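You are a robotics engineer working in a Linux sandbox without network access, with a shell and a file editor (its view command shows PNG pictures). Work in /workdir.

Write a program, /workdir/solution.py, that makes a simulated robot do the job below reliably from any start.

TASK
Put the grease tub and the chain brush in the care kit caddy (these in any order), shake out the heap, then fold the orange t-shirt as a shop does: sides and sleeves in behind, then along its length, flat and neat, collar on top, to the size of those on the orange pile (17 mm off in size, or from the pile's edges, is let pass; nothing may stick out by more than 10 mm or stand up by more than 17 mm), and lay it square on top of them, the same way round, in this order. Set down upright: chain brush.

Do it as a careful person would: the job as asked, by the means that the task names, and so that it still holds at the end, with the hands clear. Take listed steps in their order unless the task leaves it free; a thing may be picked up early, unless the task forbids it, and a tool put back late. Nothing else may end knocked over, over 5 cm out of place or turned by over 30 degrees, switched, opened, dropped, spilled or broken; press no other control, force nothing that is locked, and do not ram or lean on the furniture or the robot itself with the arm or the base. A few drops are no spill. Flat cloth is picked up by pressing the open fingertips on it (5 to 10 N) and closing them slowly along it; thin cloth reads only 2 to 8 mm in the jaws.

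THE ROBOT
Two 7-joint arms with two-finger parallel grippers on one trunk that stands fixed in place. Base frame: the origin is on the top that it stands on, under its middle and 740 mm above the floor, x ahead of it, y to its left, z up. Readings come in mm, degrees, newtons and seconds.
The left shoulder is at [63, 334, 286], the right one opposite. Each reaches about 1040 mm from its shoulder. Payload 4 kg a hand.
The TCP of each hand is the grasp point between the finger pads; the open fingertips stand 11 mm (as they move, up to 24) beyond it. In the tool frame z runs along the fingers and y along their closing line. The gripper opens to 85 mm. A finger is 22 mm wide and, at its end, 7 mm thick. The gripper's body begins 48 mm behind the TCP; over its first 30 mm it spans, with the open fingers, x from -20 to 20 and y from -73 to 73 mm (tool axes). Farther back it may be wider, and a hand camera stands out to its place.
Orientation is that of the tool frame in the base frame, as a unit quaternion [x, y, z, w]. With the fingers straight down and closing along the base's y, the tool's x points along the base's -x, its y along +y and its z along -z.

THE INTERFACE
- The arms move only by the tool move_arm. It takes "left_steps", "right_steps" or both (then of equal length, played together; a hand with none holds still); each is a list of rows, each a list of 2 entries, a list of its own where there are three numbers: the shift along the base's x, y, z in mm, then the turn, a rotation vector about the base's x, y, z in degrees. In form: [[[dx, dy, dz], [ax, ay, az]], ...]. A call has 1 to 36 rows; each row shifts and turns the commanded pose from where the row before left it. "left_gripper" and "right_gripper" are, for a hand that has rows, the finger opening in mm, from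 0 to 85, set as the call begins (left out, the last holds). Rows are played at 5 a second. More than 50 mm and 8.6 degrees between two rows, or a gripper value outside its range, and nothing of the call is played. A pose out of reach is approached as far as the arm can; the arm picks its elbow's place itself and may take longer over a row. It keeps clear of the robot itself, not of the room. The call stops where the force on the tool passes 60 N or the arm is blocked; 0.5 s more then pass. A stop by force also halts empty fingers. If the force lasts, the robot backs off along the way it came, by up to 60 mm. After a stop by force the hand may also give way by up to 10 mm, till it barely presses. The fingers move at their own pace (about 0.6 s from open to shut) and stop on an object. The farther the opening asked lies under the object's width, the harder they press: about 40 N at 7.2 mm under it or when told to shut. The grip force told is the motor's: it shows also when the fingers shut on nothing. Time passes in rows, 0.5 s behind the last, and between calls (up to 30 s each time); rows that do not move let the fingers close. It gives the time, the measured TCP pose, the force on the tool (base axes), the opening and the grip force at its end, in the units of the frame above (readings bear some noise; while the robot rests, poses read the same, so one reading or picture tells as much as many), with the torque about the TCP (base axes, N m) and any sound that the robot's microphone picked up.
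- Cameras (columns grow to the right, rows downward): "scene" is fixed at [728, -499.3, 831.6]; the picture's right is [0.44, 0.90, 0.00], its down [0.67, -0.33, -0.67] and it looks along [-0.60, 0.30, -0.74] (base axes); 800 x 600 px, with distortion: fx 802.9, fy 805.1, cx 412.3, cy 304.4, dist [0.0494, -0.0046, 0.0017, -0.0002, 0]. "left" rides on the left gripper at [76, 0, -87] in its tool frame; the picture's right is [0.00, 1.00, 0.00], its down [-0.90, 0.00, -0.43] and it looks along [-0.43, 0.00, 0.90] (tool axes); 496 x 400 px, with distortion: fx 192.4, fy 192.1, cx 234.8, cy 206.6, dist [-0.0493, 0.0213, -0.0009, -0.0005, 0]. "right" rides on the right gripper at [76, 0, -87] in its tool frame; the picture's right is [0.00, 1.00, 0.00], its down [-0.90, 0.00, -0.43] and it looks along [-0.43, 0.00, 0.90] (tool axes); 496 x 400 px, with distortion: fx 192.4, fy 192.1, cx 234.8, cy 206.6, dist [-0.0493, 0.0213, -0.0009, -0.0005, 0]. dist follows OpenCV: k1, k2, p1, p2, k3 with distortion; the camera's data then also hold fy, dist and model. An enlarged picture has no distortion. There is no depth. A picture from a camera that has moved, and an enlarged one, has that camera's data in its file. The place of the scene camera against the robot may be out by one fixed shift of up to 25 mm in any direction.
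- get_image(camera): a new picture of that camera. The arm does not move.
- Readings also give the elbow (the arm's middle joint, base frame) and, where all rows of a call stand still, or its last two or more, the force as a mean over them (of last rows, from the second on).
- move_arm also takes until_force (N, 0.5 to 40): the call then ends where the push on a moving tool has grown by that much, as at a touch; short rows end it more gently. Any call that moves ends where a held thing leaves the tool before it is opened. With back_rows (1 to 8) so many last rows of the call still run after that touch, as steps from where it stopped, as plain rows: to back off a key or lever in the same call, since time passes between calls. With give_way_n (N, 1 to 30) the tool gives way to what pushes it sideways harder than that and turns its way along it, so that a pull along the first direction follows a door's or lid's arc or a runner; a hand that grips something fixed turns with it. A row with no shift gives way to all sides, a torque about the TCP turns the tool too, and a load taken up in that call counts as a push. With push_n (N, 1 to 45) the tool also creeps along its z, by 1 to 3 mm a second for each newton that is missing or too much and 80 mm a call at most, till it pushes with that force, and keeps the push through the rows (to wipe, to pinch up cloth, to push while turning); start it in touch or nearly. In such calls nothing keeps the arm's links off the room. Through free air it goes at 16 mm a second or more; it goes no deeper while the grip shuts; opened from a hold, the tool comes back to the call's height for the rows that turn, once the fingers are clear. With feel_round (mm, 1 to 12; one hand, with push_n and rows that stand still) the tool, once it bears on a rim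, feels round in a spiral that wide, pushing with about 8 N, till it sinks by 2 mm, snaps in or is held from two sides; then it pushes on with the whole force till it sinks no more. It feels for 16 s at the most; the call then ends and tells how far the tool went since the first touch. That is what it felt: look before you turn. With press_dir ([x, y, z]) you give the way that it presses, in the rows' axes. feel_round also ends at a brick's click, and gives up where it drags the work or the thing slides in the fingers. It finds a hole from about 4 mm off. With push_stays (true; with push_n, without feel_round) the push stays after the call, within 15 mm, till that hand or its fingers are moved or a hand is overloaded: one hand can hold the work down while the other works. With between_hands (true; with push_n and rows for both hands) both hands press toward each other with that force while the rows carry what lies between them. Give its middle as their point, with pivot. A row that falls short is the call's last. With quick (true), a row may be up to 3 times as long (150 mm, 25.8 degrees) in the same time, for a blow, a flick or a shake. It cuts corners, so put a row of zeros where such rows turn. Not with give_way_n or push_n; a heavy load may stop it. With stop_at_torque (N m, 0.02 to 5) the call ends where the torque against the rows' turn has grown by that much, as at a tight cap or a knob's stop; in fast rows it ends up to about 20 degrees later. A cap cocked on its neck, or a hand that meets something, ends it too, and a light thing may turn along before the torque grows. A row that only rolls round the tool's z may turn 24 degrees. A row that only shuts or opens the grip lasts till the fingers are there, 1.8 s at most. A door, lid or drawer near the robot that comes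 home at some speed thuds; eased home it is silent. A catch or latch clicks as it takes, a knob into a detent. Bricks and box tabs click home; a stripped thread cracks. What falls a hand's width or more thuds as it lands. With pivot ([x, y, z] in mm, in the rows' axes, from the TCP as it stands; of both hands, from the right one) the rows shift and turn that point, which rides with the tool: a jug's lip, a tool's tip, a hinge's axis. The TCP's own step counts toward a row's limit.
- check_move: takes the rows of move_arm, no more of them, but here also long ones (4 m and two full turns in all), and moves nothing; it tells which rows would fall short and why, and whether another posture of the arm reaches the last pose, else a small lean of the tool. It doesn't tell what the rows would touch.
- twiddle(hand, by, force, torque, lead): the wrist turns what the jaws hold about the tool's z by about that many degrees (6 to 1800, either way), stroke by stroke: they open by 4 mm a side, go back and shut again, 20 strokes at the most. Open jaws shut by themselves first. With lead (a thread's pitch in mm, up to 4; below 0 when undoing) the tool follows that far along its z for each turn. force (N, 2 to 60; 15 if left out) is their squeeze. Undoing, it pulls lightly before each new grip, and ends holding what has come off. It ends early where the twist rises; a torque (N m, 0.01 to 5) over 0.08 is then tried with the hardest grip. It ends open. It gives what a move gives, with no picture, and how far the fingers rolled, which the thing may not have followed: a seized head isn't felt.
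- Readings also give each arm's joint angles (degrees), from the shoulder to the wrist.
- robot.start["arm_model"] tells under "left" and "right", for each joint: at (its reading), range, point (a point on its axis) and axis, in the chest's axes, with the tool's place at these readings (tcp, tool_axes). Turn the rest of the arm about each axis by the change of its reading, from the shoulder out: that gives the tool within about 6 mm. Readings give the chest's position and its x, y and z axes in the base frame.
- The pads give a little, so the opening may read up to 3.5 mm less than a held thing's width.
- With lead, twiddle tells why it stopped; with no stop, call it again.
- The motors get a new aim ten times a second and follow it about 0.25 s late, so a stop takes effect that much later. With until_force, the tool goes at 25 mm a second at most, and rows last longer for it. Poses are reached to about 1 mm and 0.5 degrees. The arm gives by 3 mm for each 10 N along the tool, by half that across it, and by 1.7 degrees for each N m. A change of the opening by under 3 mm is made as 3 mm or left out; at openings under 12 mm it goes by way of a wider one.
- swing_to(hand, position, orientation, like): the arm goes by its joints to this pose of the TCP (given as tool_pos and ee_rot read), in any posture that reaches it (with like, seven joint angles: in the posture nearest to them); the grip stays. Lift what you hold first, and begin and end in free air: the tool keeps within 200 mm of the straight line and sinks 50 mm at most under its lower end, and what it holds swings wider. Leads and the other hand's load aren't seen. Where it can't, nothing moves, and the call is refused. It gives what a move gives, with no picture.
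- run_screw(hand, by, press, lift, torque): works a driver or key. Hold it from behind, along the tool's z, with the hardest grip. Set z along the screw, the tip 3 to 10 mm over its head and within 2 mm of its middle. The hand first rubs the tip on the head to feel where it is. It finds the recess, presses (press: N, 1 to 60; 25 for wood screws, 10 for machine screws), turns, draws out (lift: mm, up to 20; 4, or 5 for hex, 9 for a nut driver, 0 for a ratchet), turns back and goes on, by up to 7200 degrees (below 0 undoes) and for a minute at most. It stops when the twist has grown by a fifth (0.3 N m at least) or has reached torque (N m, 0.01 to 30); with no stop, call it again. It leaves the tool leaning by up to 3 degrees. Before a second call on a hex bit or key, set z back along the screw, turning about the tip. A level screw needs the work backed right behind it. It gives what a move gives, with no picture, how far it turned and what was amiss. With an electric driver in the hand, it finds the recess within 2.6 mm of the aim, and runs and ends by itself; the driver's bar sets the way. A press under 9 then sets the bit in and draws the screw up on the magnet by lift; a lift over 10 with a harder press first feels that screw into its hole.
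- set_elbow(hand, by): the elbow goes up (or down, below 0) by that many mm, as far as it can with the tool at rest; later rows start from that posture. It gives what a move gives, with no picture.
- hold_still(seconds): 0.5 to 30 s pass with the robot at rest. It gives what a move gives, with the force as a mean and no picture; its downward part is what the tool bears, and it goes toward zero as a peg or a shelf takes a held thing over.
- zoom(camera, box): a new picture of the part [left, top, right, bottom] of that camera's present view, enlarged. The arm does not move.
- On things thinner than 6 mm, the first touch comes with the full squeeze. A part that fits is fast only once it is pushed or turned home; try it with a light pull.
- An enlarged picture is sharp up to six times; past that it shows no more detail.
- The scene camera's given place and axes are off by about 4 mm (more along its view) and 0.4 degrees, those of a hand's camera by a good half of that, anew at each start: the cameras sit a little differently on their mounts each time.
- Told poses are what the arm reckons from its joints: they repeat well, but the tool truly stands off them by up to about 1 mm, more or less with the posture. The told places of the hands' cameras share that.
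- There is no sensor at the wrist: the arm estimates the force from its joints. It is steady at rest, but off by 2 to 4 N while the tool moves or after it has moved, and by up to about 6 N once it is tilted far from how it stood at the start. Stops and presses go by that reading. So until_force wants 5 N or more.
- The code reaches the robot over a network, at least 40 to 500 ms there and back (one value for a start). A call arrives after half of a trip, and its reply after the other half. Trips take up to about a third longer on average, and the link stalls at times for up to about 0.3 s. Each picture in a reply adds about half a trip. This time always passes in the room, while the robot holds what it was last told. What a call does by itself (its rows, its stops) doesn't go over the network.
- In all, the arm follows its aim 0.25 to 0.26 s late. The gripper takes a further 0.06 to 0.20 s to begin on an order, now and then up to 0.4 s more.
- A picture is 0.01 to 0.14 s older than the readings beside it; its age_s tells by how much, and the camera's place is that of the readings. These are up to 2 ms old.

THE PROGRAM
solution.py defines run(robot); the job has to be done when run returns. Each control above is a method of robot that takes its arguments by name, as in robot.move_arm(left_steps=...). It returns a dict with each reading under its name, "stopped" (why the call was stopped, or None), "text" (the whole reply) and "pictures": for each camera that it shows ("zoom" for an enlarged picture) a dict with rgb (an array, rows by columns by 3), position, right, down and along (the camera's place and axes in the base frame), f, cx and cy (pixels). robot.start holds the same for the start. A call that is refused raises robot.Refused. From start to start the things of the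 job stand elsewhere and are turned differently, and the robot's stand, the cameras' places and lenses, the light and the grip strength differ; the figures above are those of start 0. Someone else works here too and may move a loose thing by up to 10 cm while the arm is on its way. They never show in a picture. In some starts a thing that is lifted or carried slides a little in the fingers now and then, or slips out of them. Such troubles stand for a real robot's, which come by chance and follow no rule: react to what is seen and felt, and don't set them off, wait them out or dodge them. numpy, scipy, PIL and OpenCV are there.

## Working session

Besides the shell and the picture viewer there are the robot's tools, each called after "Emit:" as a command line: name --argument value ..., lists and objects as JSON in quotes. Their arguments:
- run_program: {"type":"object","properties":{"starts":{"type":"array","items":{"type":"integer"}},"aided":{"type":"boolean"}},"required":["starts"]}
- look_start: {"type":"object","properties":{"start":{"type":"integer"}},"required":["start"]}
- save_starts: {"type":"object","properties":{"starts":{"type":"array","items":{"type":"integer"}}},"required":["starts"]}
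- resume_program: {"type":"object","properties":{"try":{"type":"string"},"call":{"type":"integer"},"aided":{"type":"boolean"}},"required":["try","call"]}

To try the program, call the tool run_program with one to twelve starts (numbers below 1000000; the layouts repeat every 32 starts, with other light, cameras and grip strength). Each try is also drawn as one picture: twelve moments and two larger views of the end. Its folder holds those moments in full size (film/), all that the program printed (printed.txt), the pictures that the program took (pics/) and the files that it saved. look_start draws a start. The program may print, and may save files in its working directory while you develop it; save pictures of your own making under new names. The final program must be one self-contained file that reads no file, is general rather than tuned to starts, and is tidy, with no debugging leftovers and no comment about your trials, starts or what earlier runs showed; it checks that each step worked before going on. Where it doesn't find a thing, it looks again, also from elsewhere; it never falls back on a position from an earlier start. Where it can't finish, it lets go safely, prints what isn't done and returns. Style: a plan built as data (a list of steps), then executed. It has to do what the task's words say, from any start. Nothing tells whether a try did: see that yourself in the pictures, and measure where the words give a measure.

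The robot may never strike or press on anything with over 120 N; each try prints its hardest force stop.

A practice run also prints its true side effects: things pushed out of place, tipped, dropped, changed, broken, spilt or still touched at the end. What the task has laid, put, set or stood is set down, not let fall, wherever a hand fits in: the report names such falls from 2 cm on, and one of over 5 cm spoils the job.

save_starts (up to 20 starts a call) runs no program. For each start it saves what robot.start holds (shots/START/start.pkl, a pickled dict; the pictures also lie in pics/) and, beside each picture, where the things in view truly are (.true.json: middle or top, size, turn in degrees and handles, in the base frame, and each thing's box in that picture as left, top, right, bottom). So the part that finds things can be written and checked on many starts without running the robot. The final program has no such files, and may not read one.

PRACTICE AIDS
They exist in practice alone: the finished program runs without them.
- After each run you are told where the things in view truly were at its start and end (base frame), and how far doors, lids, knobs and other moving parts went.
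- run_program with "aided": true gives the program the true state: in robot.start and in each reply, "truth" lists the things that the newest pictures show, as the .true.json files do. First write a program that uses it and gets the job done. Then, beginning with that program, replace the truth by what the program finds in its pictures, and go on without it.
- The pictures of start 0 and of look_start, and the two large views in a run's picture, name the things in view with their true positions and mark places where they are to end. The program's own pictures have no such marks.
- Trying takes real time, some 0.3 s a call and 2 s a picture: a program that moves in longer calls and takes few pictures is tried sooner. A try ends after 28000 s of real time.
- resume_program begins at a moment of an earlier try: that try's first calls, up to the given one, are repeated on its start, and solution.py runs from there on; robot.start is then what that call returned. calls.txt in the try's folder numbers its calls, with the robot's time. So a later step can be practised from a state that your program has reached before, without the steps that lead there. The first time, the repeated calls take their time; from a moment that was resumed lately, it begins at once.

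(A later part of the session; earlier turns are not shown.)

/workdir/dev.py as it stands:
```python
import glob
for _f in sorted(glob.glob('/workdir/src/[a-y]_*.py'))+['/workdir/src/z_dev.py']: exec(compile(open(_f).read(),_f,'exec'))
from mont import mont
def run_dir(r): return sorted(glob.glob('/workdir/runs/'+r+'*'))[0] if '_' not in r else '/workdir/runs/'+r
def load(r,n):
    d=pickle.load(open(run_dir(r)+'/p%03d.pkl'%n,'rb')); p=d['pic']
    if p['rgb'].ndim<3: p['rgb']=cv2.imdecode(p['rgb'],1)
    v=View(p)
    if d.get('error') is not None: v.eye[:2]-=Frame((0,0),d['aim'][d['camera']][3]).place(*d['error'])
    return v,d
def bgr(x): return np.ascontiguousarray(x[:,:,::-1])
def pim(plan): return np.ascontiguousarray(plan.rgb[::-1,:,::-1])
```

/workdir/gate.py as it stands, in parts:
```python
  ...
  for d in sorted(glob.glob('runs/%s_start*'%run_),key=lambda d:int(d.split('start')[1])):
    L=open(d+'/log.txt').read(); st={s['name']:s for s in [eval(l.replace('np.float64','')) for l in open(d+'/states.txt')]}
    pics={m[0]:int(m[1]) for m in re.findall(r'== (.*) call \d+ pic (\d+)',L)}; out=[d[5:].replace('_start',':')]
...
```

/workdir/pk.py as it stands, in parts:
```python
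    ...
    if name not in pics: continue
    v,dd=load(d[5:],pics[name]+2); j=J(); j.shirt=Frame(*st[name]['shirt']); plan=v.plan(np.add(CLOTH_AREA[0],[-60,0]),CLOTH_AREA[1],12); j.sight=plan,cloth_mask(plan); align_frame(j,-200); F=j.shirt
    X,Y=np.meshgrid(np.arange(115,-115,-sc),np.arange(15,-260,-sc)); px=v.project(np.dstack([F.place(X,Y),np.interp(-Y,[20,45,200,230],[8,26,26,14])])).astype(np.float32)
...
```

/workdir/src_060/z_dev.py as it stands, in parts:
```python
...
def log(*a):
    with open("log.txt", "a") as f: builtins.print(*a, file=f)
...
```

```bash
cd /workdir; for s in 0 1 6 12 14 16 21 23 25 26 29 30; do echo "--- $s"; grep -E "^(camera error|crease|fold |room|shoulders|layers|hangs to|edges|square|collar|TROUBLE|grips|pinch missed)" runs/060_start$s/log.txt | tr '\n' ';' | sed 's/  */ /g; s/np.float64//g' | cut -c1-1500; echo; done
```

```text
--- 0
camera error [1.35 1.8 ] 0.999;grips -1 [[152.0, -409.0], [192.0, -87.0]] [92. 93.] 0;crease -1 left [ 99. -121.] 7.0;crease -1 right [ 103. -156.] 10.0;crease after -1 [[2.0, -149.0], [2.0, -217.0]];grips 1 [[143.0, -404.0], [216.0, -107.0]] [92. 91.] 9;crease 1 left [ 97. -83.] 5.0;crease 1 right [101. -81.] 11.0;crease after 1 [[4.0, -83.0], [-0.0, -87.0]];grips [[72.0, -424.0], [-74.0, -427.0]] widths [179. 179. 177. 176. 175. 175. 175. 177. 178.];fold left -259.0 top -12.0;fold right -254.0 top -15.0;fold left -242.0 top -10.0;fold right -241.0 top -18.0;room 30.0;room 54.0;shoulders [-92. 92.] top -0.0 edge -10.0 L 223.0 inner -62.0;layers 8.4 8.0;hangs to [(168.0), (172.0), (174.0)] level 79;edges [[-80.0, -204.0], [93.0, 2.0]] high 41.0;edges [[-84.0, -208.0], [93.0, 2.0]] high 36.0;square -100 110 10 0;edges [[-82.0, -209.0], [90.0, 0.0]] high 36.0;square -101 108 10 2;edges [[-80.0, -211.0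], [91.0, -1.0]] high 37.0;collar 41 -6;collar -30 -2;TROUBLE OutOfReach('a pose was out of reach') ;edges [[-85.0, -210.0], [92.0, 8.0]] high 36.0;

--- 1
camera error [-0.6 -0.4] 0.998;grips -1 [[154.0, -417.0], [231.0, -131.0]] [95. 93.] 5;crease -1 left [ 111. -122.] 16.0;crease -1 right [ 111. -156.] 18.0;crease -1 left [ 102. -136.] 6.0;crease -1 right [ 102. -156.] 9.0;crease after -1 [[-2.0, -142.0], [-7.0, -223.0]];grips 1 [[135.0, -415.0], [222.0, -123.0]] [ 93. 100.] 6;crease 1 left [109. -86.] 16.0;crease 1 right [122. -70.] 22.0;crease 1 left [ 96. -85.] 3.0;crease 1 right [108. -70.] 8.0;crease after 1 [[-6.0, -83.0], [-14.0, -74.0]];grips [[71.0, -434.0], [-66.0, -433.0]] widths [169. 171. 171. 167. 162. 160. 159. 158. 160.];fold left -271.0 top -6.0;fold right -277.0 top -9.0;fold left -249.0 top -5.0;fold right -256.0 top -14.0;fold left -243.0 top -5.0;fold right -246.0 top -10.0;room 49.0;shoulders [-85. 87.] top 0.0 edge -8.0 L 218.0 inner -62.0;layers 7.1 6.4;hangs to [(190.0), (180.0), (176.0)] level 84;TROUBLE OutOfReach('a pose was out of reach') ;

--- 6
camera error [-0.8 1.15] 0.998;grips -1 [[148.0, -411.0], [230.0, -108.0]] [92. 93.] 0;crease -1 left [111. -97.] 19.0;crease -1 right [ 100. -156.] 7.0;crease -1 left [ 101. -123.] 9.0;crease -1 right [ 99. -156.] 6.0;crease after -1 [[2.0, -141.0], [-6.0, -222.0]];grips 1 [[134.0, -412.0], [220.0, -123.0]] [91. 99.] 10;crease 1 left [104. -76.] 12.0;crease 1 right [106. -83.] 7.0;crease after 1 [[8.0, -84.0], [-0.0, -83.0]];grips [[74.0, -427.0], [-76.0, -427.0]] widths [183. 185. 186. 185. 184. 183. 180. 182. 181.];fold left -261.0 top -16.0;fold right -263.0 top -17.0;fold left -243.0 top -13.0;fold right -244.0 top -15.0;fold left -241.0 top -13.0;fold right -243.0 top -14.0;room 54.0;shoulders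 [-92. 93.] top -0.0 edge -12.0 L 220.0 inner -62.0;layers 7.2 6.0;hangs to [(162.0), (166.0), (166.0)] level 82;edges [[-93.0, -206.0], [89.0, 4.0]] high 36.0;edges [[-93.0, -208.0], [88.0, 7.0]] high 27.0;square -100 115 10 -4;edges [[-90.0, -211.0], [90.0, 3.0]] high 32.0;square -103 111 8 0;edges [[-88.0, -213.0], [90.0, 1.0]] high 35.0;collar 31 -10;collar -30 0;edges [[-88.0, -213.0], [90.0, 2.0]] high 30.0;

--- 12
camera error [-2.9 -2.05] 0.998;grips -1 [[149.0, -413.0], [194.0, -83.0]] [97. 93.] 2;crease -1 left [ 102. -128.] 5.0;crease -1 right [ 111. -156.] 18.0;crease -1 left [ 100. -128.] 3.0;crease -1 right [ 103. -156.] 10.0;crease after -1 [[-0.0, -141.0], [-8.0, -222.0]];grips 1 [[134.0, -409.0], [221.0, -125.0]] [ 89. 101.] 7;pinch missed ['left'];pinch missed ['left'];TROUBLE Slip('the load has slipped from the fingers') ;grips 1 [[157.0, -408.0], [231.0, -125.0]] [121. 110.] 2;pinch missed ['left'];pinch missed ['left'];crease 1 left [156. -43.] 35.0;crease 1 right [131. -65.] 21.0;crease 1 left [139. -62.] 18.0;crease 1 right [116. -65.] 6.0;crease 1 left [128. -60.] 7.0;crease 1 right [115. -65.] 5.0;crease after 1 [[2.0, -54.0], [-13.0, -66.0]];grips [[77.0, -414.0], [-68.0, -429.0]] widths [177. 178. 174. 168. 161. 164. 164. 164. 161.];TROUBLE OutOfReach('a pose was out of reach') ;grips [[77.0, -415.0], [-68.0, -428.0]] widths [177. 178. 174. 167. 161. 164. 165. 164. 161.];TROUBLE OutOfReach('a pose was out of reach') ;grips [[77.0, -415.0], [-68.0, -429.0]] widths [177. 178. 174. 167. 161. 164. 164. 164. 161.];TROUBLE OutOfReach('a pose was out of reach') ;

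--- 14
camera error [-2.25 -1.15] 0.999;grips -1 [[150.0, -403.0], [207.0, -76.0]] [92. 93.] 0;crease -1 left [ 109. -101.] 17.0;crease -1 right [ 117. -156.] 24.0;crease -1 left [ 97. -123.] 5.0;crease -1 right [ 109. -156.] 16.0;crease -1 left [ 94. -124.] 2.0;crease -1 right [ 98. -156.] 5.0;crease after -1 [[-9.0, -141.0], [-23.0, -220.0]];grips 1 [[134.0, -401.0], [221.0, -110.0]] [103. 116.] 11;crease 1 left [115. -80.] 11.0;crease 1 right [126. -66.] 10.0;crease after 1 [[9.0, -71.0], [-5.0, -64.0]];grips [[73.0, -423.0], [-74.0, -433.0]] widths [180. 185. 185. 182. 179. 177. 176. 174. 168.];fold left -269.0 top -12.0;fold right -266.0 top -14.0;fold left -245.0 top -10.0;fold right -246.0 top -11.0;fold left -239.0 top -10.0;fold right -241.0 top -12.0;room 46.0;shoulders [-92. 91.] top -0.0 edge -11.0 L 217.0 inner -62.0;layers 7.9 4.3;hangs to [(999.0), (999.0), (268.0)] level 85;edges [[-96.0, -202.0], [93.0, 6.0]] high 45.0;edges [[-95.0, -206.0], [95.0, 7.0]] high 33.0;square -98 115 12 -4;edges [[-96.0, -212.0], [95.0, 8.0]] high 39.0;square -104 116 6 -6;edges [[-96.0, -212.0], [96.0, 6.0]] high 41.0;collar 30 5;collar -27 -8;edges [[-96.0, -213.0], [96.0, 7.0]] high 36.0;edges [[-96.0, -213.0], [96.0, 7.0]] high 32.0;

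--- 16
camera error [-2.75 -4.1 ] 0.998;grips -1 [[145.0, -410.0], [230.0, -112.0]] [92. 93.] 0;crease -1 left [ 110. -119.] 17.0;crease -1 right [ 115. -156.] 22.0;crease -1 left [ 96. -127.] 4.0;crease -1 right [ 100. -156.] 7.0;crease after -1 [[-1.0, -135.0], [-16.0, -217.0]];grips 1 [[128.0, -409.0], [217.0, -107.0]] [ 95. 109.] 16;crease 1 left [107. -88.] 12.0;crease 1 right [119. -78.] 10.0;crease after 1 [[7.0, -80.0], [2.0, -69.0]];grips [[75.0, -422.0], [-74.0, -429.0]] widths [181. 182. 183. 182. 179. 179. 179. 179. 182.];fold left -251.0 top -11.0;fold right -259.0 top -10.0;fold left -244.0 top -10.0;fold right -249.0 top -10.0;fold left -235.0 top -9.0;fold right -242.0 top -9.0;room 9.0;room 45.0;shoulders [-91. 91.] top -0.0 edge -11.0 L 220.0 inner -62.0;layers 7.5 7.2;hangs to [(160.0), (160.0), (166.0)] level 82;edges [[-85.0, -205.0], [97.0, 5.0]] high 39.0;edges [[-87.0, -207.0], [96.0, 10.0]] high 38.0;square -99 118 12 -8;edges [[-86.0, -211.0], [94.0, -1.0]] high 46.0;square -103 107 8 4;edges [[-84.0, -213.0], [95.0, -5.0]] high 40.0;collar 57 -6;collar -29 -14;edges [[-86.0, -212.0], [96.0, 0.0]] high 39.0;TROUBLE Trouble('a part stands up by 18 mm') ;

--- 21
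camera error [0.45 2.45] 0.998;grips -1 [[153.0, -396.0], [204.0, -80.0]] [93. 93.] 1;crease -1 left [116. -99.] 24.0;crease -1 right [ 109. -156.] 16.0;crease -1 left [ 101. -131.] 8.0;crease -1 right [ 98. -156.] 5.0;crease after -1 [[1.0, -143.0], [-14.0, -221.0]];grips 1 [[136.0, -396.0], [222.0, -100.0]] [ 92. 107.] 10;crease 1 left [105. -89.] 12.0;crease 1 right [115. -75.] 8.0;crease after 1 [[13.0, -83.0], [-5.0, -75.0]];grips [[79.0, -422.0], [-75.0, -425.0]] widths [187. 190. 191. 190. 188. 184. 178. 175. 177.];fold left -264.0 top -7.0;fold right -265.0 top -8.0;fold left -246.0 top -4.0;fold right -250.0 top -5.0;fold left -242.0 top -4.0;fold right -243.0 top -5.0;room 51.0;shoulders [-95. 95.] top 0.0 edge -17.0 L 219.0 inner -62.0;layers 6.6 6.6;hangs to [(110.0), (110.0), (156.0)] level 83;edges [[-100.0, -240.0], [84.0, -5.0]] high 60.0;edges [[-104.0, -242.0], [85.0, -5.0]] high 50.0;square -134 103 -16 16;edges [[-124.0, -223.0], [72.0, 11.0]] high 51.0;square -115 119 2 -2;collar 30 3;collar -44 7;edges [[-124.0, -223.0], [71.0, 12.0]] high 50.0;edges [[-124.0, -226.0], [72.0, 9.0]] high 48.0;edges [[-124.0, -226.0], [70.0, 6.0]] high 44.0;edges [[-119.0, -227.0], [69.0, 6.0]] high 37.0;TROUBLE Trouble('it is off by 4 mm in size and by 26 mm at an edge') ;

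--- 23
camera error [-2.55 -0.05] 0.999;grips -1 [[154.0, -408.0], [192.0, -82.0]] [93. 93.] 1;crease -1 left [ 107. -104.] 14.0;crease -1 right [ 102. -156.] 9.0;crease -1 left [ 101. -121.] 8.0;crease -1 right [ 99. -156.] 6.0;crease after -1 [[2.0, -142.0], [2.0, -222.0]];grips 1 [[136.0, -409.0], [219.0, -110.0]] [91. 91.] 10;crease 1 left [101. -81.] 10.0;crease 1 right [108. -77.] 17.0;crease 1 left [ 97. -80.] 6.0;crease 1 right [ 99. -77.] 8.0;crease after 1 [[4.0, -83.0], [-13.0, -83.0]];grips [[76.0, -419.0], [-70.0, -417.0]] widths [178. 173. 170. 167. 163. 162. 162. 161. 158.];fold left -257.0 top -13.0;fold right -254.0 top -9.0;fold left -245.0 top -11.0;fold right -245.0 top -8.0;fold left -240.0 top -10.0;fold right -242.0 top -7.0;room 52.0;shoulders [-88. 86.] top 0.0 edge -8.0 L 220.0 inner -62.0;layers 4.8 8.8;hangs to [(176.0), (188.0), (188.0)] level 82;edges [[-87.0, -210.0], [78.0, 2.0]] high 42.0;edges [[-85.0, -216.0], [78.0, 2.0]] high 35.0;square -108 110 2 0;square -108 110 2 0;collar 18 1;collar -34 -7;edges [[-86.0, -215.0], [78.0, 10.0]] high 33.0;edges [[-88.0, -215.0], [78.0, 11.0]] high 29.0;TROUBLE Trouble('it is off by 24 mm in size and by 17 mm at an edge') ;

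--- 25
camera error [ 2.3 -1.4] 0.998;grips -1 [[147.0, -400.0], [196.0, -84.0]] [92. 93.] 0;crease -1 left [ 109. -103.] 18.0;crease -1 right [ 111. -156.] 18.0;crease -1 left [ 97. -127.] 6.0;crease -1 right [ 99. -156.] 6.0;crease after -1 [[-3.0, -143.0], [-6.0, -224.0]];grips 1 [[136.0, -405.0], [223.0, -114.0]] [97. 99.] 9;crease 1 left [109. -78.] 12.0;crease 1 right [111. -79.] 12.0;crease after 1 [[13.0, -76.0], [5.0, -78.0]];grips [[75.0, -425.0], [-78.0, -427.0]] widths [185. 186. 188. 186. 184. 183. 182. 183. 180.];fold left -267.0 top -14.0;fold right -273.0 top -17.0;fold left -246.0 top -12.0;fold right -257.0 top -16.0;fold left -244.0 top -12.0;fold right -239.0 top -14.0;room 48.0;shoulders [-98. 99.] top 0.0 edge -10.0 L 215.0 inner -62.0;layers 6.3 6.6;hangs to [(222.0), (208.0), (186.0)] level 87;edges [[-95.0, -207.0], [94.0, 4.0]] high 46.0;edges [[-98.0, -211.0], [93.0, 5.0]] high 54.0;square -103 113 8 -2;edges [[-98.0, -212.0], [92.0, 4.0]] high 37.0;square -104 112 6 -2;edges [[-98.0, -211.0], [90.0, 4.0]] high 34.0;collar 39 2;collar -31 0;edges [[-98.0, -210.0], [91.0, 4.0]] high 38.0;edges [[-98.0, -209.0], [92.0, 4.0]] high 32.0;

--- 26
camera error [-2.4 0.95] 0.998;grips -1 [[150.0, -403.0], [201.0, -85.0]] [91. 93.] 2;crease -1 left [ 93. -92.] 2.0;crease -1 right [ 105. -156.] 12.0;crease after -1 [[-0.0, -138.0], [-3.0, -215.0]];grips 1 [[133.0, -395.0], [213.0, -103.0]] [95. 96.] 16;crease 1 left [109. -76.] 14.0;crease 1 right [109. -85.] 14.0;crease after 1 [[12.0, -79.0], [4.0, -81.0]];grips [[79.0, -417.0], [-74.0, -424.0]] widths [185. 185. 187. 186. 183. 180. 179. 180. 181.];fold left -252.0 top -9.0;fold right -255.0 top -5.0;fold left -240.0 top -7.0;fold right -245.0 top -4.0;fold left -239.0 top -8.0;fold right -242.0 top -4.0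;room 27.0;room 56.0;shoulders [-94. 91.] top -0.0 edge -14.0 L 229.0 inner -64.0;layers 6.8 8.4;hangs to [(152.0), (164.0), (158.0)] level 75;edges [[-86.0, -208.0], [94.0, 7.0]] high 35.0;edges [[-85.0, -210.0], [93.0, 7.0]] high 28.0;square -102 115 8 -4;edges [[-84.0, -210.0], [93.0, 1.0]] high 26.0;square -102 109 8 2;edges [[-84.0, -214.0], [90.0, -8.0]] high 26.0;collar 41 -11;collar -33 -10;edges [[-87.0, -213.0], [92.0, -1.0]] high 26.0;

--- 29
camera error [-1.55 2.8 ] 0.999;pinch missed ['right'];pinch missed ['right'];TROUBLE Trouble('stopped in row 15 (left hand): the arm was blocked; the commanded pose is now the measured one') ;pinch missed ['left'];TROUBLE Spoilt('the shirt does not lie spread out') ;TROUBLE Spoilt('the shirt does not lie spread out') ;TROUBLE OutOfReach('a pose was out of reach') ;TROUBLE OutOfReach('a pose was out of reach') ;

--- 30
camera error [-1.95 3.4 ] 0.999;grips -1 [[151.0, -403.0], [223.0, -93.0]] [96. 93.] 3;crease -1 left [112. -94.] 16.0;crease -1 right [ 107. -156.] 14.0;crease -1 left [ 104. -116.] 8.0;crease -1 right [ 97. -156.] 4.0;crease after -1 [[-0.0, -137.0], [-9.0, -192.0]];grips 1 [[127.0, -401.0], [190.0, -77.0]] [ 90. 102.] 11;crease 1 left [ 97. -84.] 7.0;crease 1 right [118. -79.] 17.0;crease 1 left [ 93. -85.] 3.0;crease 1 right [109. -77.] 7.0;crease after 1 [[4.0, -87.0], [-6.0, -78.0]];grips [[72.0, -424.0], [-74.0, -426.0]] widths [178. 182. 181. 179. 179. 178. 175. 174. 176.];fold left -262.0 top -12.0;fold right -270.0 top -10.0;fold left -246.0 top -10.0;fold right -253.0 top -13.0;fold left -238.0 top -9.0;fold right -241.0 top -12.0;room 32.0;room 52.0;shoulders [-93. 93.] top -0.0 edge -13.0 L 217.0 inner -62.0;layers 4.6 8.7;hangs to [(192.0), (184.0), (184.0)] level 85;edges [[-91.0, -207.0],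 [89.0, 1.0]] high 50.0;edges [[-92.0, -206.0], [91.0, 1.0]] high 34.0;square -98 109 12 0;edges [[-91.0, -212.0], [88.0, -4.0]] high 37.0;square -104 104 6 6;edges [[-104.0, -212.0], [75.0, 5.0]] high 35.0;collar 22 -1;collar -39 4;edges [[-104.0, -211.0], [75.0, 6.0]] high 36.0;edges [[-105.0, -213.0], [76.0, 5.0]] high 30.0;TROUBLE Trouble('it is off by 11 mm in size and by 19 mm at an edge') ;
```

```bash
cd /workdir; sed -i 's/pics\[name\]+2)/pics[name])/' pk.py; python3 pk.py 060 0.9; cp v/a.png v/b.png; python3 fin.py 060 1.0
```

```text
  0  L 223 8.4 8.0 y  -94( -99)..110 len 209 top 48 -> x  -84.. 93 ( -88.. 95) y -101(-104)..115 len 219 top 32 med 24 neck  -7, 98 hem  98  96
060_start1 TROUBLE OutOfReach('a pose was out of reach') 
  6  L 220 7.2 6.0 y -100(-103)..108 len 211 top 41 -> x  -88.. 90 ( -92.. 92) y -102(-115)..108 len 223 top 38 med 20 neck   3, 80 hem  89 107
060_start12 TROUBLE Slip('the load has slipped from the fingers')  TROUBLE OutOfReach('a pose was out of reach')  TROUBLE OutOfReach('a pose was out of reach')  TROUBLE OutOfReach('a pose was out of reach') 
 14  L 217 7.9 4.3 y  -94( -96)..111 len 207 top 51 -> x  -94.. 95 (-103.. 97) y -103(-107)..113 len 220 top 32 med 24 neck  -1, 89 hem 100  77
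 16  L 220 7.5 7.2 y  -97(-101)..110 len 211 top 45 -> x  -85.. 96 ( -98..101) y  -90(-111)..105 len 216 top 34 med 21 neck  12, 91 hem  91  81
 21  L 219 6.6 6.6 y -125(-139)..104 len 243 top 76 -> x -124.. 65 (-124.. 71) y -110(-117)..117 len 234 top 41 med 21 neck -132,-15 hem  96 126
 23  L 220 4.8 8.8 y -103(-109)..108 len 217 top 51 -> x  -88.. 76 ( -94.. 82) y -109(-110)..116 len 226 top 34 med 21 neck -29,104 hem  67  94
 25  L 215 6.3 6.6 y  -97(-100)..113 len 213 top 54 -> x  -98.. 89 (-103.. 95) y  -98(-102)..113 len 215 top 34 med 23 neck -24, 72 hem  98 101
 26  L 229 6.8 8.4 y  -99(-102)..115 len 217 top 40 -> x  -88.. 91 ( -91.. 94) y -104(-107)..106 len 213 top 32 med 18 neck   8,103 hem  71  93
060_start29 TROUBLE Trouble('stopped in row 15 (left hand): the arm was blocked; the commanded pose is now the measured one')  TROUBLE Spoilt('the shirt does not lie spread out')  TROUBLE Spoilt('the shirt does not lie spread out')  TROUBLE OutOfReach('a pose was out of reach')  TROUBLE OutOfReach('a pose was out of reach') 
 30  L 217 4.6 8.7 y -102(-104)..105 len 209 top 50 -> x -105.. 76 (-111.. 79) y -102(-106)..113 len 219 top 34 med 23 neck  -4, 94 hem  78 103
```

View /workdir/v/b.png

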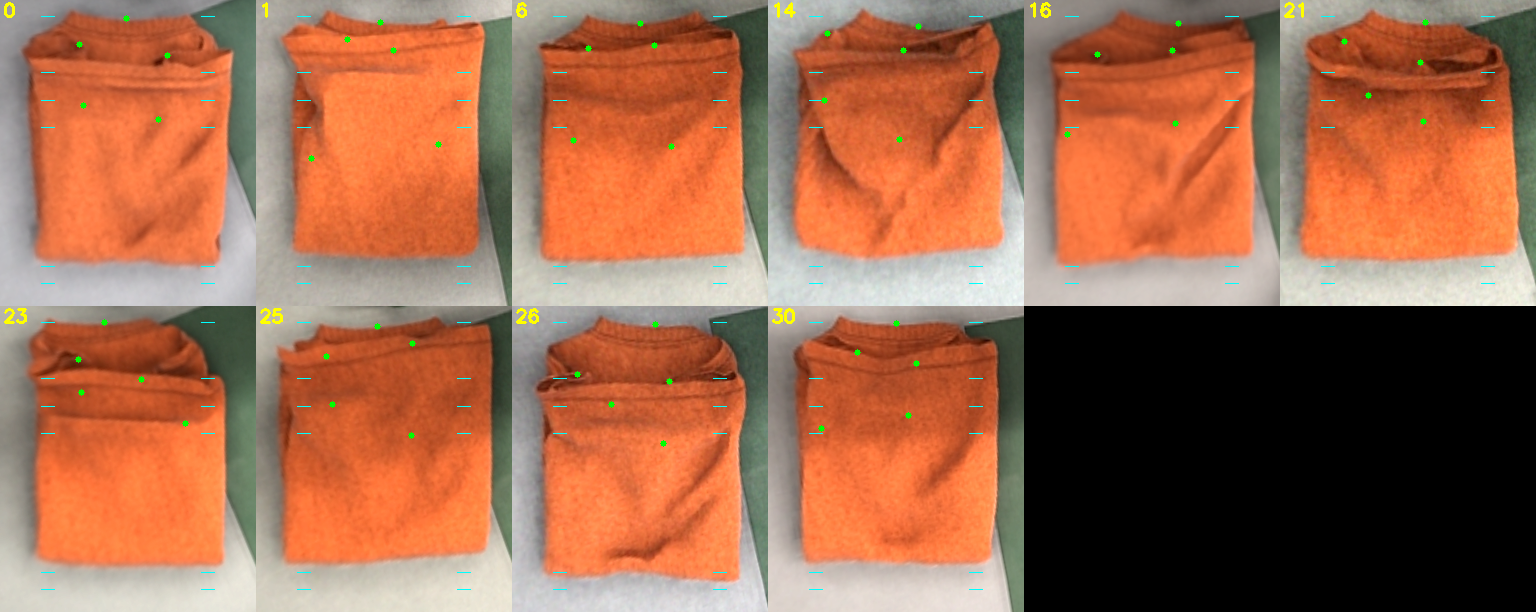

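View /workdir/v/a.png

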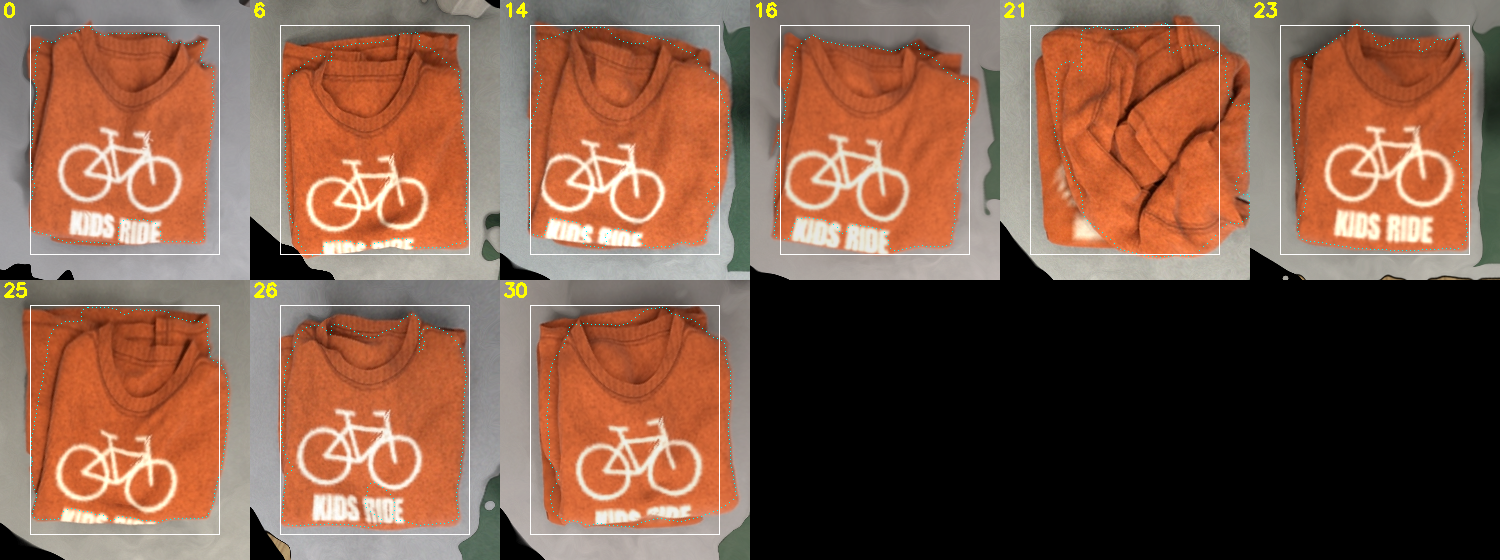

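```bash
cd /workdir; echo 29; grep -n -B22 -A3 "arm was blocked" runs/060_start29/log.txt | head -60 | cut -c1-200
```

```text
29
23-#16 pic 9 right  [[178, 250, 3], [235, 276, 2], [259, 206, 1], [193, 388, 2], [278, 303, 2]] open 0.22 top 65.0
24-#17 pic 10 right zoom [[178, 250, 3], [235, 276, 2], [259, 206, 1], [193, 388, 2], [278, 303, 2]] open 0.22 top 65.0
25-#18 r  9 r  5 t38.8 [355, 250, 250, 100, 0, 0] e1.0 F [0, 0, 1] gap 40.3  sw-9 q 20 22 -21 86 8 72 12 
26-#18 l  9 r  5 t38.8 [134, 258, 150, 0, 0, 0] e0.5 F [0, 0, 2] gap 40.3  sw0 q 48 12 0 119 0 47 -3 
27-#19 l  7 r 12 t41.1 [134, 258, 1, 0, 0, 0] e1.8 F [0, 0, 4] gap 40.3  sw0 q 49 33 1 129 -1 16 -1 
28-#20 l  2 r 47 t44.0 [135, 258, 3, 0, 0, 0] e3.4 F [0, -1, 8] gap 4.0  sw0 q 48 33 1 129 -1 16 -1 
29-#21 l  2 r 24 t45.2 [134, 258, 10, 0, 0, 0] e0.6 F [-1, 1, -1] gap 4.0  sw0 q 48 32 1 129 -1 18 -2 
30-#22 l  7 r 48 t48.0 [124, 258, 12, 1, 7, 4] e0.4 F [0, 1, 0] gap 4.0  sw-4 q 60 30 9 138 0 5 -8 
31-#22 r  7 r 48 t48.0 [186, 381, 101, 105, -17, 17] e1.0 F [0, 0, -1] gap 40.3  sw-19 q 25 40 -29 96 3 28 11 
32-#23 r  5 r 34 t49.8 [188, 381, 7, 105, -17, 17] e3.7 F [1, 0, 8] gap 34.9  sw-20 q 27 49 -25 100 6 15 12 
33-#24 r  2 r 31 t51.5 [187, 381, 6, 105, -17, 17] e2.4 F [1, 1, 7] gap 1.4  sw-20 q 27 50 -25 100 6 16 12 
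34-#25 r  2 r 23 t52.8 [187, 380, 13, 105, -17, 17] e1.0 F [-1, -1, 0] gap 1.4  sw-20 q 27 49 -26 99 6 17 12 
35-pinch missed ['right']
36-#26 r  2 r 26 t54.4 [187, 380, 13, 105, -17, 17] e1.2 F [-1, -1, 0] gap 33.5  sw-20 q 27 49 -26 99 6 17 12 
37-#27 r  4 r 31 t56.1 [190, 377, 7, 105, -13, 13] e5.5 F [1, 2, 8] gap 34.6  sw-16 q 33 48 -20 96 6 23 8 
38-#28 r  2 r 34 t57.8 [188, 376, 6, 105, -13, 13] e3.9 F [-1, 0, 6] gap 0.0  sw-16 q 33 48 -20 96 6 23 7 
39-#29 r  2 r 23 t59.1 [188, 374, 12, 104, -13, 13] e1.3 F [-1, 1, -1] gap 0.0  sw-16 q 33 48 -20 96 6 24 7 
40-pinch missed ['right']
41-#30 r  2 r 28 t60.8 [188, 374, 12, 104, -13, 13] e1.1 F [-1, 0, 0] gap 33.8  sw-16 q 33 48 -20 96 6 24 7 
42-#31 r  4 r 28 t62.5 [192, 371, 9, 105, -12, 13] e7.8 F [2, 0, 10] gap 34.9  sw-15 q 33 47 -20 97 6 22 7 TIGHT {'other arm': (9, 2)}
43-#32 r  2 r 39 t65.2 [189, 370, 9, 105, -13, 13] e7.2 F [0, 0, 10] gap 2.2  sw-15 q 33 47 -20 97 6 22 7 
44-#33 r  2 r 17 t66.6 [190, 368, 12, 105, -13, 13] e0.9 F [0, 2, -1] gap 2.2  sw-15 q 33 47 -20 98 6 23 7 TIGHT {'other arm': (9, 2)}
45:   > stopped in row 15 (left hand): the arm was blocked; the commanded pose is now the measured one
46-#34 l 23 r 52 t70.7 [142, 249, 275, 0, 11, -1] e252.6 F [14, 1, -1] gap 4.0  sw0 q 53 -3 3 112 0 60 -5 TIGHT {'other arm': (9, 0)}
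47-#34 r 23 r 52 t70.7 [313, 284, 266, 41, -3, 0] e277.3 F [-10, -1, 2] gap 1.4  sw-2 q 36 24 -3 78 -1 77 -42 TIGHT {'other arm': (9, 0)}
48:TROUBLE Trouble('stopped in row 15 (left hand): the arm was blocked; the commanded pose is now the measured one') 
49-   > stopped in row 27 (right hand): the force on the tool changed by as much as was asked; the commanded pose now lies on the row's line, as far along as the tool got
50-#35 l 27 r171 t82.4 [149, 249, 21, 0, 10, 0] e11.3 F [4, 1, 0] gap 4.0 {'until_force': 9} sw0 q 51 29 2 136 0 5 -6 
51-#35 r 27 r171 t82.4 [311, 285, 19, 41, 0, 0] e7.6 F [-4, -1, 4] gap 1.4 {'until_force': 9} sw-2 q 39 42 -2 99 2 38 -46 
```

```bash
cd /workdir; echo 12; awk '/== fold the second side in/{c++} c==1' runs/060_start12/log.txt | head -30 | cut -c1-170; echo; echo 1;  awk '/== lay the shirt on the pile/{c++} c==1' runs/060_start1/log.txt | tail -22 | cut -c1-230
```

```text
12
== fold the second side in call 89 pic 24
grips 1 [[134.0, -409.0], [221.0, -125.0]] [ 89. 101.] 7
#90 l 14 r  8 t203.9 [13, 421, 130, -21, -8, 29] e0.9 F [-2, 2, 0] gap 23.6  sw-8 q 75 14 31 139 33 41 -5 
#90 r 14 r  8 t203.9 [310, 403, 130, -21, 0, 18] e0.6 F [0, 2, -4] gap 24.3  sw-4 q 36 34 -7 91 5 36 -111 
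#91 l  5 r 11 t205.7 [12, 419, 5, -21, -15, 26] e2.1 F [-5, 0, 4] gap 33.6  sw-16 q 64 42 26 137 27 19 -3 TIGHT {'wall': (6, 2)}
#91 r  5 r 11 t205.7 [310, 404, 8, -21, -9, 16] e5.7 F [-1, 1, 8] gap 32.5  sw-13 q 25 49 -16 92 0 25 -101 TIGHT {'wall': (8, 2)}
#92 l  2 r 18 t207.7 [13, 421, 7, -21, -15, 26] e3.5 F [-2, 2, 13] gap 1.1  sw-16 q 65 42 27 137 27 19 -3 
#92 r  2 r 18 t207.7 [310, 404, 6, -21, -9, 16] e3.9 F [0, 3, 6] gap 2.5  sw-13 q 25 49 -16 92 0 24 -101 
#93 l  2 r 12 t208.8 [12, 419, 14, -21, -15, 26] e1.0 F [-2, 0, -1] gap 1.1  sw-16 q 64 40 27 137 27 20 -2 
#93 r  2 r 12 t208.8 [310, 402, 11, -21, -9, 16] e1.0 F [0, 2, -1] gap 2.5  sw-12 q 25 48 -16 92 0 25 -101 
pinch missed ['left']
#94 l  2 r 14 t210.4 [12, 419, 14, -21, -15, 26] e1.0 F [-2, 0, -1] gap 32.5  sw-16 q 64 40 27 137 27 20 -2 TIGHT {'wall': (7, 0)}
#95 l  4 r 18 t212.6 [10, 414, 5, -21, -15, 26] e1.8 F [-3, -1, 3] gap 32.5  sw-16 q 65 42 26 138 27 19 -4 TIGHT {'wall': (7, 0)}
#96 l  2 r 51 t218.5 [11, 415, 7, -21, -15, 26] e3.4 F [-1, 2, 9] gap 0.0  sw-16 q 65 41 26 138 27 19 -4 
#97 l  2 r 12 t219.7 [10, 414, 14, -21, -15, 26] e1.1 F [-1, 1, -1] gap 0.0  sw-15 q 65 40 26 138 27 21 -3 
pinch missed ['left']
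#98 l  2 r 13 t221.2 [10, 414, 14, -21, -15, 26] e1.1 F [-1, 1, -1] gap 31.9  sw-15 q 65 40 26 138 27 21 -3 
#99 l  4 r 14 t222.8 [7, 407, 6, -21, -12, 21] e3.1 F [-3, -1, 8] gap 33.6  sw-13 q 59 38 24 141 28 15 0 
   > stopped in row 2 (left hand): the held thing left the tool; the commanded pose is now the measured one
#100 l  2 r 17 t224.6 [8, 408, 6, -21, -12, 21] e3.4 F [-1, -1, 2] gap 0.0  sw-13 q 59 37 24 141 28 14 0 
TROUBLE Slip('the load has slipped from the fingers') 
#101 r  1 r  8 t225.6 [310, 402, 12, -21, -9, 16] e0.4 F [0, 2, -2] gap 2.5 {'until_force': 9} sw-12 q 25 48 -16 92 0 25 -101 
#102 l  2 r 11 t227.2 [9, 408, 8, -21, -12, 21] e1.7 F [-1, 0, 5] gap 20.3  sw-13 q 59 37 24 141 28 15 0 
#103 l  5 r 12 t228.9 [27, 376, 89, -21, -12, 21] e1.0 F [-1, 2, 0] gap 19.9  sw-6 q 63 21 19 134 22 39 2 
#104 r  2 r  8 t230.3 [310, 402, 12, -21, -9, 16] e0.5 F [0, 2, -2] gap 22.4  sw-12 q 25 48 -16 92 0 25 -101 
#105 r  5 r  8 t232.2 [324, 378, 98, -21, -9, 16] e0.7 F [-2, 1, -1] gap 22.4  sw-11 q 21 38 -17 93 -1 35 -99 
== fold the first side in call 105 pic 24
#106 l 15 r  5 t236.4 [143, 238, 409, -90, 0, 0] e0.4 F [-2, 0, -2] gap 19.9  sw0 q 48 3 -2 80 0 96 83 
#106 r 15 r  5 t236.4 [449, -40, 259, 19, 0, 0] e1.0 F [-2, 2, 0] gap 22.4  sw-1 q 6 -9 9 119 1 69 -23 
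#107 pic 25 left  [[-55, 301, 14], [6, 448, 18], [323, 414, 7], [291, 202, 7], [344, 159, 2]] open 0.73 top 43.0

1
#178 elbow right by 25 sw -43 -> -32 want -32 [ 61.  38. -50.  82.  -8.  81.  26.] 356.4 [-0.2  1.5  0.  -0.2  0.2  0.1]  []
#179 l  5 r 31 t358.1 [-257, -90, 267, -188, 17, -17] e1.6 F [0, 2, 2] gap 6.4  sw10 q 114 9 -57 109 35 65 46 TIGHT {'other arm': (3, 5)}
#179 r  5 r 31 t358.1 [-127, -106, 267, 172, 12, -44] e1.4 F [0, 0, 0] gap 5.3  sw-33 q 79 46 -44 70 -7 98 6 TIGHT {'other arm': (3, 5)}
#180 elbow left by 4 sw 10 -> 10 want 0 [115.   9. -57. 110.  35.  66.  46.] 359.2 [-0.4 -0.8 -0.4 -0.  -0.2 -0.2]  []
#181 l  2 r 27 t361.0 [-262, -131, 264, -188, 26, -15] e1.0 F [1, 0, 1] gap 6.4  sw14 q 138 19 -40 100 42 76 40 TIGHT {'other arm': (3, 0)}
#181 r  2 r 27 t361.0 [-133, -148, 265, 172, 12, -44] e1.1 F [0, 0, 1] gap 5.3  sw-32 q 82 44 -45 74 -9 93 4 TIGHT {'other arm': (3, 0)}
#182 elbow left by 8 sw 15 -> 1 want 0 [167.  15.  -2. 102.  33.  69.  50.] 363.2 [ 0.3 -1.  -0.6  0.2  0.1 -0.5]  []
#183 l  2 r 41 t365.1 [-269, -173, 261, -188, 26, -16] e1.0 F [2, -1, 3] gap 6.4  sw3 q 160 20 -8 95 35 70 50 
#183 r  2 r 41 t365.1 [-139, -189, 261, 171, 0, -45] e2.2 F [1, -1, 0] gap 5.3  sw-31 q 75 38 -49 89 -15 76 10 
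#184 l  9 r 38 t368.8 [-259, -107, 165, -188, 4, 7] e1.4 F [3, -1, 0] gap 6.4  sw6 q 138 24 -12 99 8 64 78 TIGHT {'other arm': (9, 7)}
#184 r  9 r 38 t368.8 [-130, -122, 164, 172, 27, -47] e2.0 F [1, -1, 1] gap 5.3  sw-33 q 89 61 -37 63 -4 101 4 TIGHT {'other arm': (9, 7)}
#185 elbow right by 27 sw -34 -> -10 want -16 [101.  57. -10.  64. -20. 105.  20.] 370.7 [-0.4  1.8 -0.4 -0.2 -0.3 -0.3]  []
   > right hand out of reach, approached as far as the arm can: row 5 (row 5: the arm would meet the other arm; short by 7.0 mm and 7.0 degrees)
#186 l 12 r 47 t373.1 [-254, -68, 128, -188, 6, 4] e84.9 F [0, -1, 2] gap 6.4  sw12 q 130 24 -26 111 18 54 66 TIGHT {'other arm': (-10, 4)}
#186 r 12 r 47 t373.1 [-126, -91, 136, 172, 16, -43] e93.1 F [0, -2, 1] gap 5.3  sw-9 q 95 51 -10 74 -18 91 27 TIGHT {'post': (2, 8), 'other arm': (-10, 4)}
TROUBLE OutOfReach('a pose was out of reach') 
   > stopped in row 8 (right hand): the force on the tool changed by as much as was asked; the commanded pose now lies on the row's line, as far along as the tool got
#187 r 14 r 42 t376.7 [-127, -91, 82, 172, 27, -47] e69.8 F [1, -1, 5] gap 5.3 {'until_force': 9} sw-10 q 98 65 -10 62 -16 100 24 TIGHT {'post': (6, 2), 'other arm': (-11, 0)}
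#188 l  5 r 25 t378.4 [-261, -75, 215, -188, 6, 5] e3.3 F [4, 0, -4] gap 2.1  sw11 q 127 18 -30 101 14 70 70 
#189 r  2 r 22 t380.4 [-128, -92, 83, 172, 27, -47] e3.0 F [1, -2, 0] gap 25.3  sw-10 q 98 65 -10 61 -16 101 24 
   > right hand out of reach, approached as far as the arm can: row 5 (row 5: joint 6 at its end (1 is at the shoulder); short by 4.0 mm and 0.0 degrees)
#190 r  5 r 19 t382.4 [-159, -31, 129, 172, 27, -47] e6.5 F [2, -2, 0] gap 25.3  sw-23 q 93 72 -22 38 -7 117 15 TIGHT {'joints': (-6, 5), 'other arm': (-12, 5)}
```

```bash
cd /workdir; cat > pmiss.py <<'E'
import glob,re,sys
for d in sorted(glob.glob('runs/0[56]*_start*')):
    if int(d[5:8])<int(sys.argv[1]): continue
    try: L=open(d+'/log.txt').read().split('\n')
    except: continue
    step='';out=[]
    for i,l in enumerate(L):
        if l.startswith('=='): step=l[3:].split(' call')[0]
        if l.startswith('pinch missed'):
            h=l.split("'")[1][0]
            prev=[x for x in L[max(i-3,0):i] if re.match(r'#\d+ %s '%h,x)]
            nxt=[x for x in L[i+1:i+6] if re.match(r'#\d+ %s '%h,x)]
            f=lambda x:(re.search(r'\[.*?\]',x).group(0),re.search(r'gap (\S+)',x).group(1))
            out.append((step[:22],h,*f(prev[-1]),'->',f(nxt[min(3,len(nxt)-1)])[1]))
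        if l.startswith('TROUBLE'): out.append((step[:22],l[:70]))
    for o in out: print(d[5:],*o)
E
python3 pmiss.py 55 | cut -c1-140; ls -d runs/05[5-9]* runs/060* | wc -l
```

```text
055_start10 fold the shirt along i TROUBLE a pose was out of reach
055_start11 put the chain brush in TROUBLE the chain brush is not in the jaws
055_start11 pat the shirt flat TROUBLE a pose was out of reach
055_start15 fold the second side i l [30, 391, 12, -16, -7, 11] 0.0 -> 4.4
055_start5 put the chain brush in TROUBLE the chain brush is not in the jaws
055_start6 pat the shirt flat TROUBLE a pose was out of reach
056_start11 stretch the sleeves r [208, -49, 12, -16, 9, -16] 0.0 -> 2.3
056_start31 stretch the sleeves TROUBLE the load has slipped from the fingers
057_start0 lay the shirt on the p TROUBLE a pose was out of reach
057_start13 stretch the sleeves r [213, -48, 12, -15, 9, -16] 0.0 -> 3.5
057_start21 fold the second side i TROUBLE the load has slipped from the fingers
057_start4 put the chain brush in TROUBLE the chain brush is not in the jaws
059_start0 lift the folded shirt TROUBLE the cloth has slipped from the fingers
059_start12 fold the first side in TROUBLE stopped in row 8 (left hand): the arm was blocked (upper arm o
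059_start13 stretch the sleeves r [241, -20, 13, -15, 16, -9] 0.0 -> 3.1
059_start16 lift the folded shirt TROUBLE the cloth has slipped from the fingers
059_start21 stretch the sleeves r [222, -15, 13, -15, 17, -5] 0.0 -> 3.5
060_start0 smooth the collar TROUBLE OutOfReach('a pose was out of reach') 
060_start1 lay the shirt on the p TROUBLE OutOfReach('a pose was out of reach') 
060_start12 fold the second side i l [12, 419, 14, -21, -15, 26] 1.1 -> 0.0
060_start12 fold the second side i l [10, 414, 14, -21, -15, 26] 0.0 -> 0.0
060_start12 fold the second side i TROUBLE Slip('the load has slipped from the fingers') 
060_start12 fold the second side i l [21, 442, 13, -20, -12, 43] 0.0 -> 0.0
060_start12 fold the second side i l [19, 435, 15, -20, -12, 44] 0.0 -> 1.5
060_start12 fold the shirt along i TROUBLE OutOfReach('a pose was out of reach') 
060_start12 fold the shirt along i TROUBLE OutOfReach('a pose was out of reach') 
060_start12 fold the shirt along i TROUBLE OutOfReach('a pose was out of reach') 
060_start16 get the shirt square a TROUBLE Trouble('a part stands up by 18 mm') 
060_start21 get the shirt square a TROUBLE Trouble('it is off by 4 mm in size and by 26 mm at an edge') 
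060_start23 get the shirt square a TROUBLE Trouble('it is off by 24 mm in size and by 17 mm at an edge') 
060_start29 open the heap r [187, 380, 13, 105, -17, 17] 1.4 -> 0.0
060_start29 open the heap r [188, 374, 12, 104, -13, 13] 0.0 -> 2.2
060_start29 open the heap TROUBLE Trouble('stopped in row 15 (left hand): the arm was blocked; t
060_start29 shake the shirt by its l [94, 327, 9, -9, -1, 0] 1.4 -> 2.9
060_start29 lay the shirt face dow TROUBLE Spoilt('the shirt does not lie spread out') 
060_start29 lay the shirt face dow TROUBLE Spoilt('the shirt does not lie spread out') 
060_start29 open the heap TROUBLE OutOfReach('a pose was out of reach') 
060_start29 open the heap TROUBLE OutOfReach('a pose was out of reach') 
060_start30 get the shirt square a TROUBLE Trouble('it is off by 11 mm in size and by 19 mm at an edge') 
61
```

```bash
cd /workdir; for d in runs/059_start* runs/060_start*; do echo ${d:5} $(grep -E "^frame" $d/log.txt | sed 's/frame//; s/misfit.*//' | tr '\n' ' ' | sed 's/  */ /g') $(grep -A3 "^grips 1" $d/log.txt | grep -m1 " l " | grep -o '\[[^]]*\]' | head -1); done; python3 st.py 060 2.2 gab 12 21 16 1 >/dev/null
```

```text
059_start0 [343. 132.] -16.8 [339. 123.] -18.0 [6, 379, 129, -18, 3, 2]
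059_start1 [455. 147.] -14.7 [455. 150.] -14.8 [103, 386, 131, -15, 0, 8]
059_start11 [374. 140.] -15.5 [368. 133.] -16.5 [21, 377, 130, -17, 0, 0]
059_start12 [370. 139.] -14.8 [363. 129.] -16.1
059_start13 [378. 149.] -14.4 [363. 126.] -16.4 [15, 372, 130, -17, 0, 0]
059_start16 [342. 146.] -16.1 [340. 133.] -17.6 [2, 398, 131, -17, 0, 13]
059_start19 [373. 136.] -15.8 [373. 137.] -15.9 [20, 381, 131, -16, 0, 4]
059_start21 [375. 141.] -15.0 [354. 127.] -17.6 [21, 382, 129, -17, 0, 4]
059_start23 [367. 138.] -17.1 [368. 143.] -17.1 [9, 386, 130, -17, 0, 8]
059_start4 [365. 142.] -14.9 [361. 139.] -15.4 [11, 376, 130, -15, 0, 0]
059_start5 [369. 139.] -15.3 [362. 130.] -16.3 [11, 378, 131, -16, 3, 2]
059_start8 [420. 145.] -14.9 [409. 131.] -17.2 [66, 379, 130, -17, 3, 2]
060_start0 [350. 143.] -15.1 [347. 134.] -16.9 [2, 388, 130, -17, 0, 8]
060_start1 [461. 135.] -16.5 [461. 141.] -16.0 [99, 386, 131, -16, 4, 7]
060_start12 [356. 158.] -19.6 [349. 152.] -20.4 [13, 421, 130, -21, -8, 29]
060_start14 [375. 142.] -16.2 [367. 133.] -18.6 [30, 387, 129, -19, 4, 7]
060_start16 [349. 140.] -15.7 [347. 128.] -17.3 [-6, 372, 130, -18, 0, 0]
060_start21 [381. 132.] -16.6 [355. 129.] -17.9 [21, 380, 129, -18, 2, 3]
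060_start23 [373. 132.] -17.3 [367. 125.] -18.5 [23, 382, 131, -19, 0, 4]
060_start25 [384. 139.] -16.6 [371. 128.] -18.2 [29, 384, 131, -19, 0, 4]
060_start26 [377. 146.] -15.8 [369. 142.] -16.3 [27, 381, 131, -16, 2, 3]
060_start29 [302. 168.] -14.5 [431. 120.] -15.5
060_start30 [375. 135.] -16.9 [364. 140.] -16.7 [17, 376, 130, -17, 0, 0]
060_start6 [379. 142.] -15.6 [373. 132.] -17.0 [19, 382, 130, -17, 2, 4]
```

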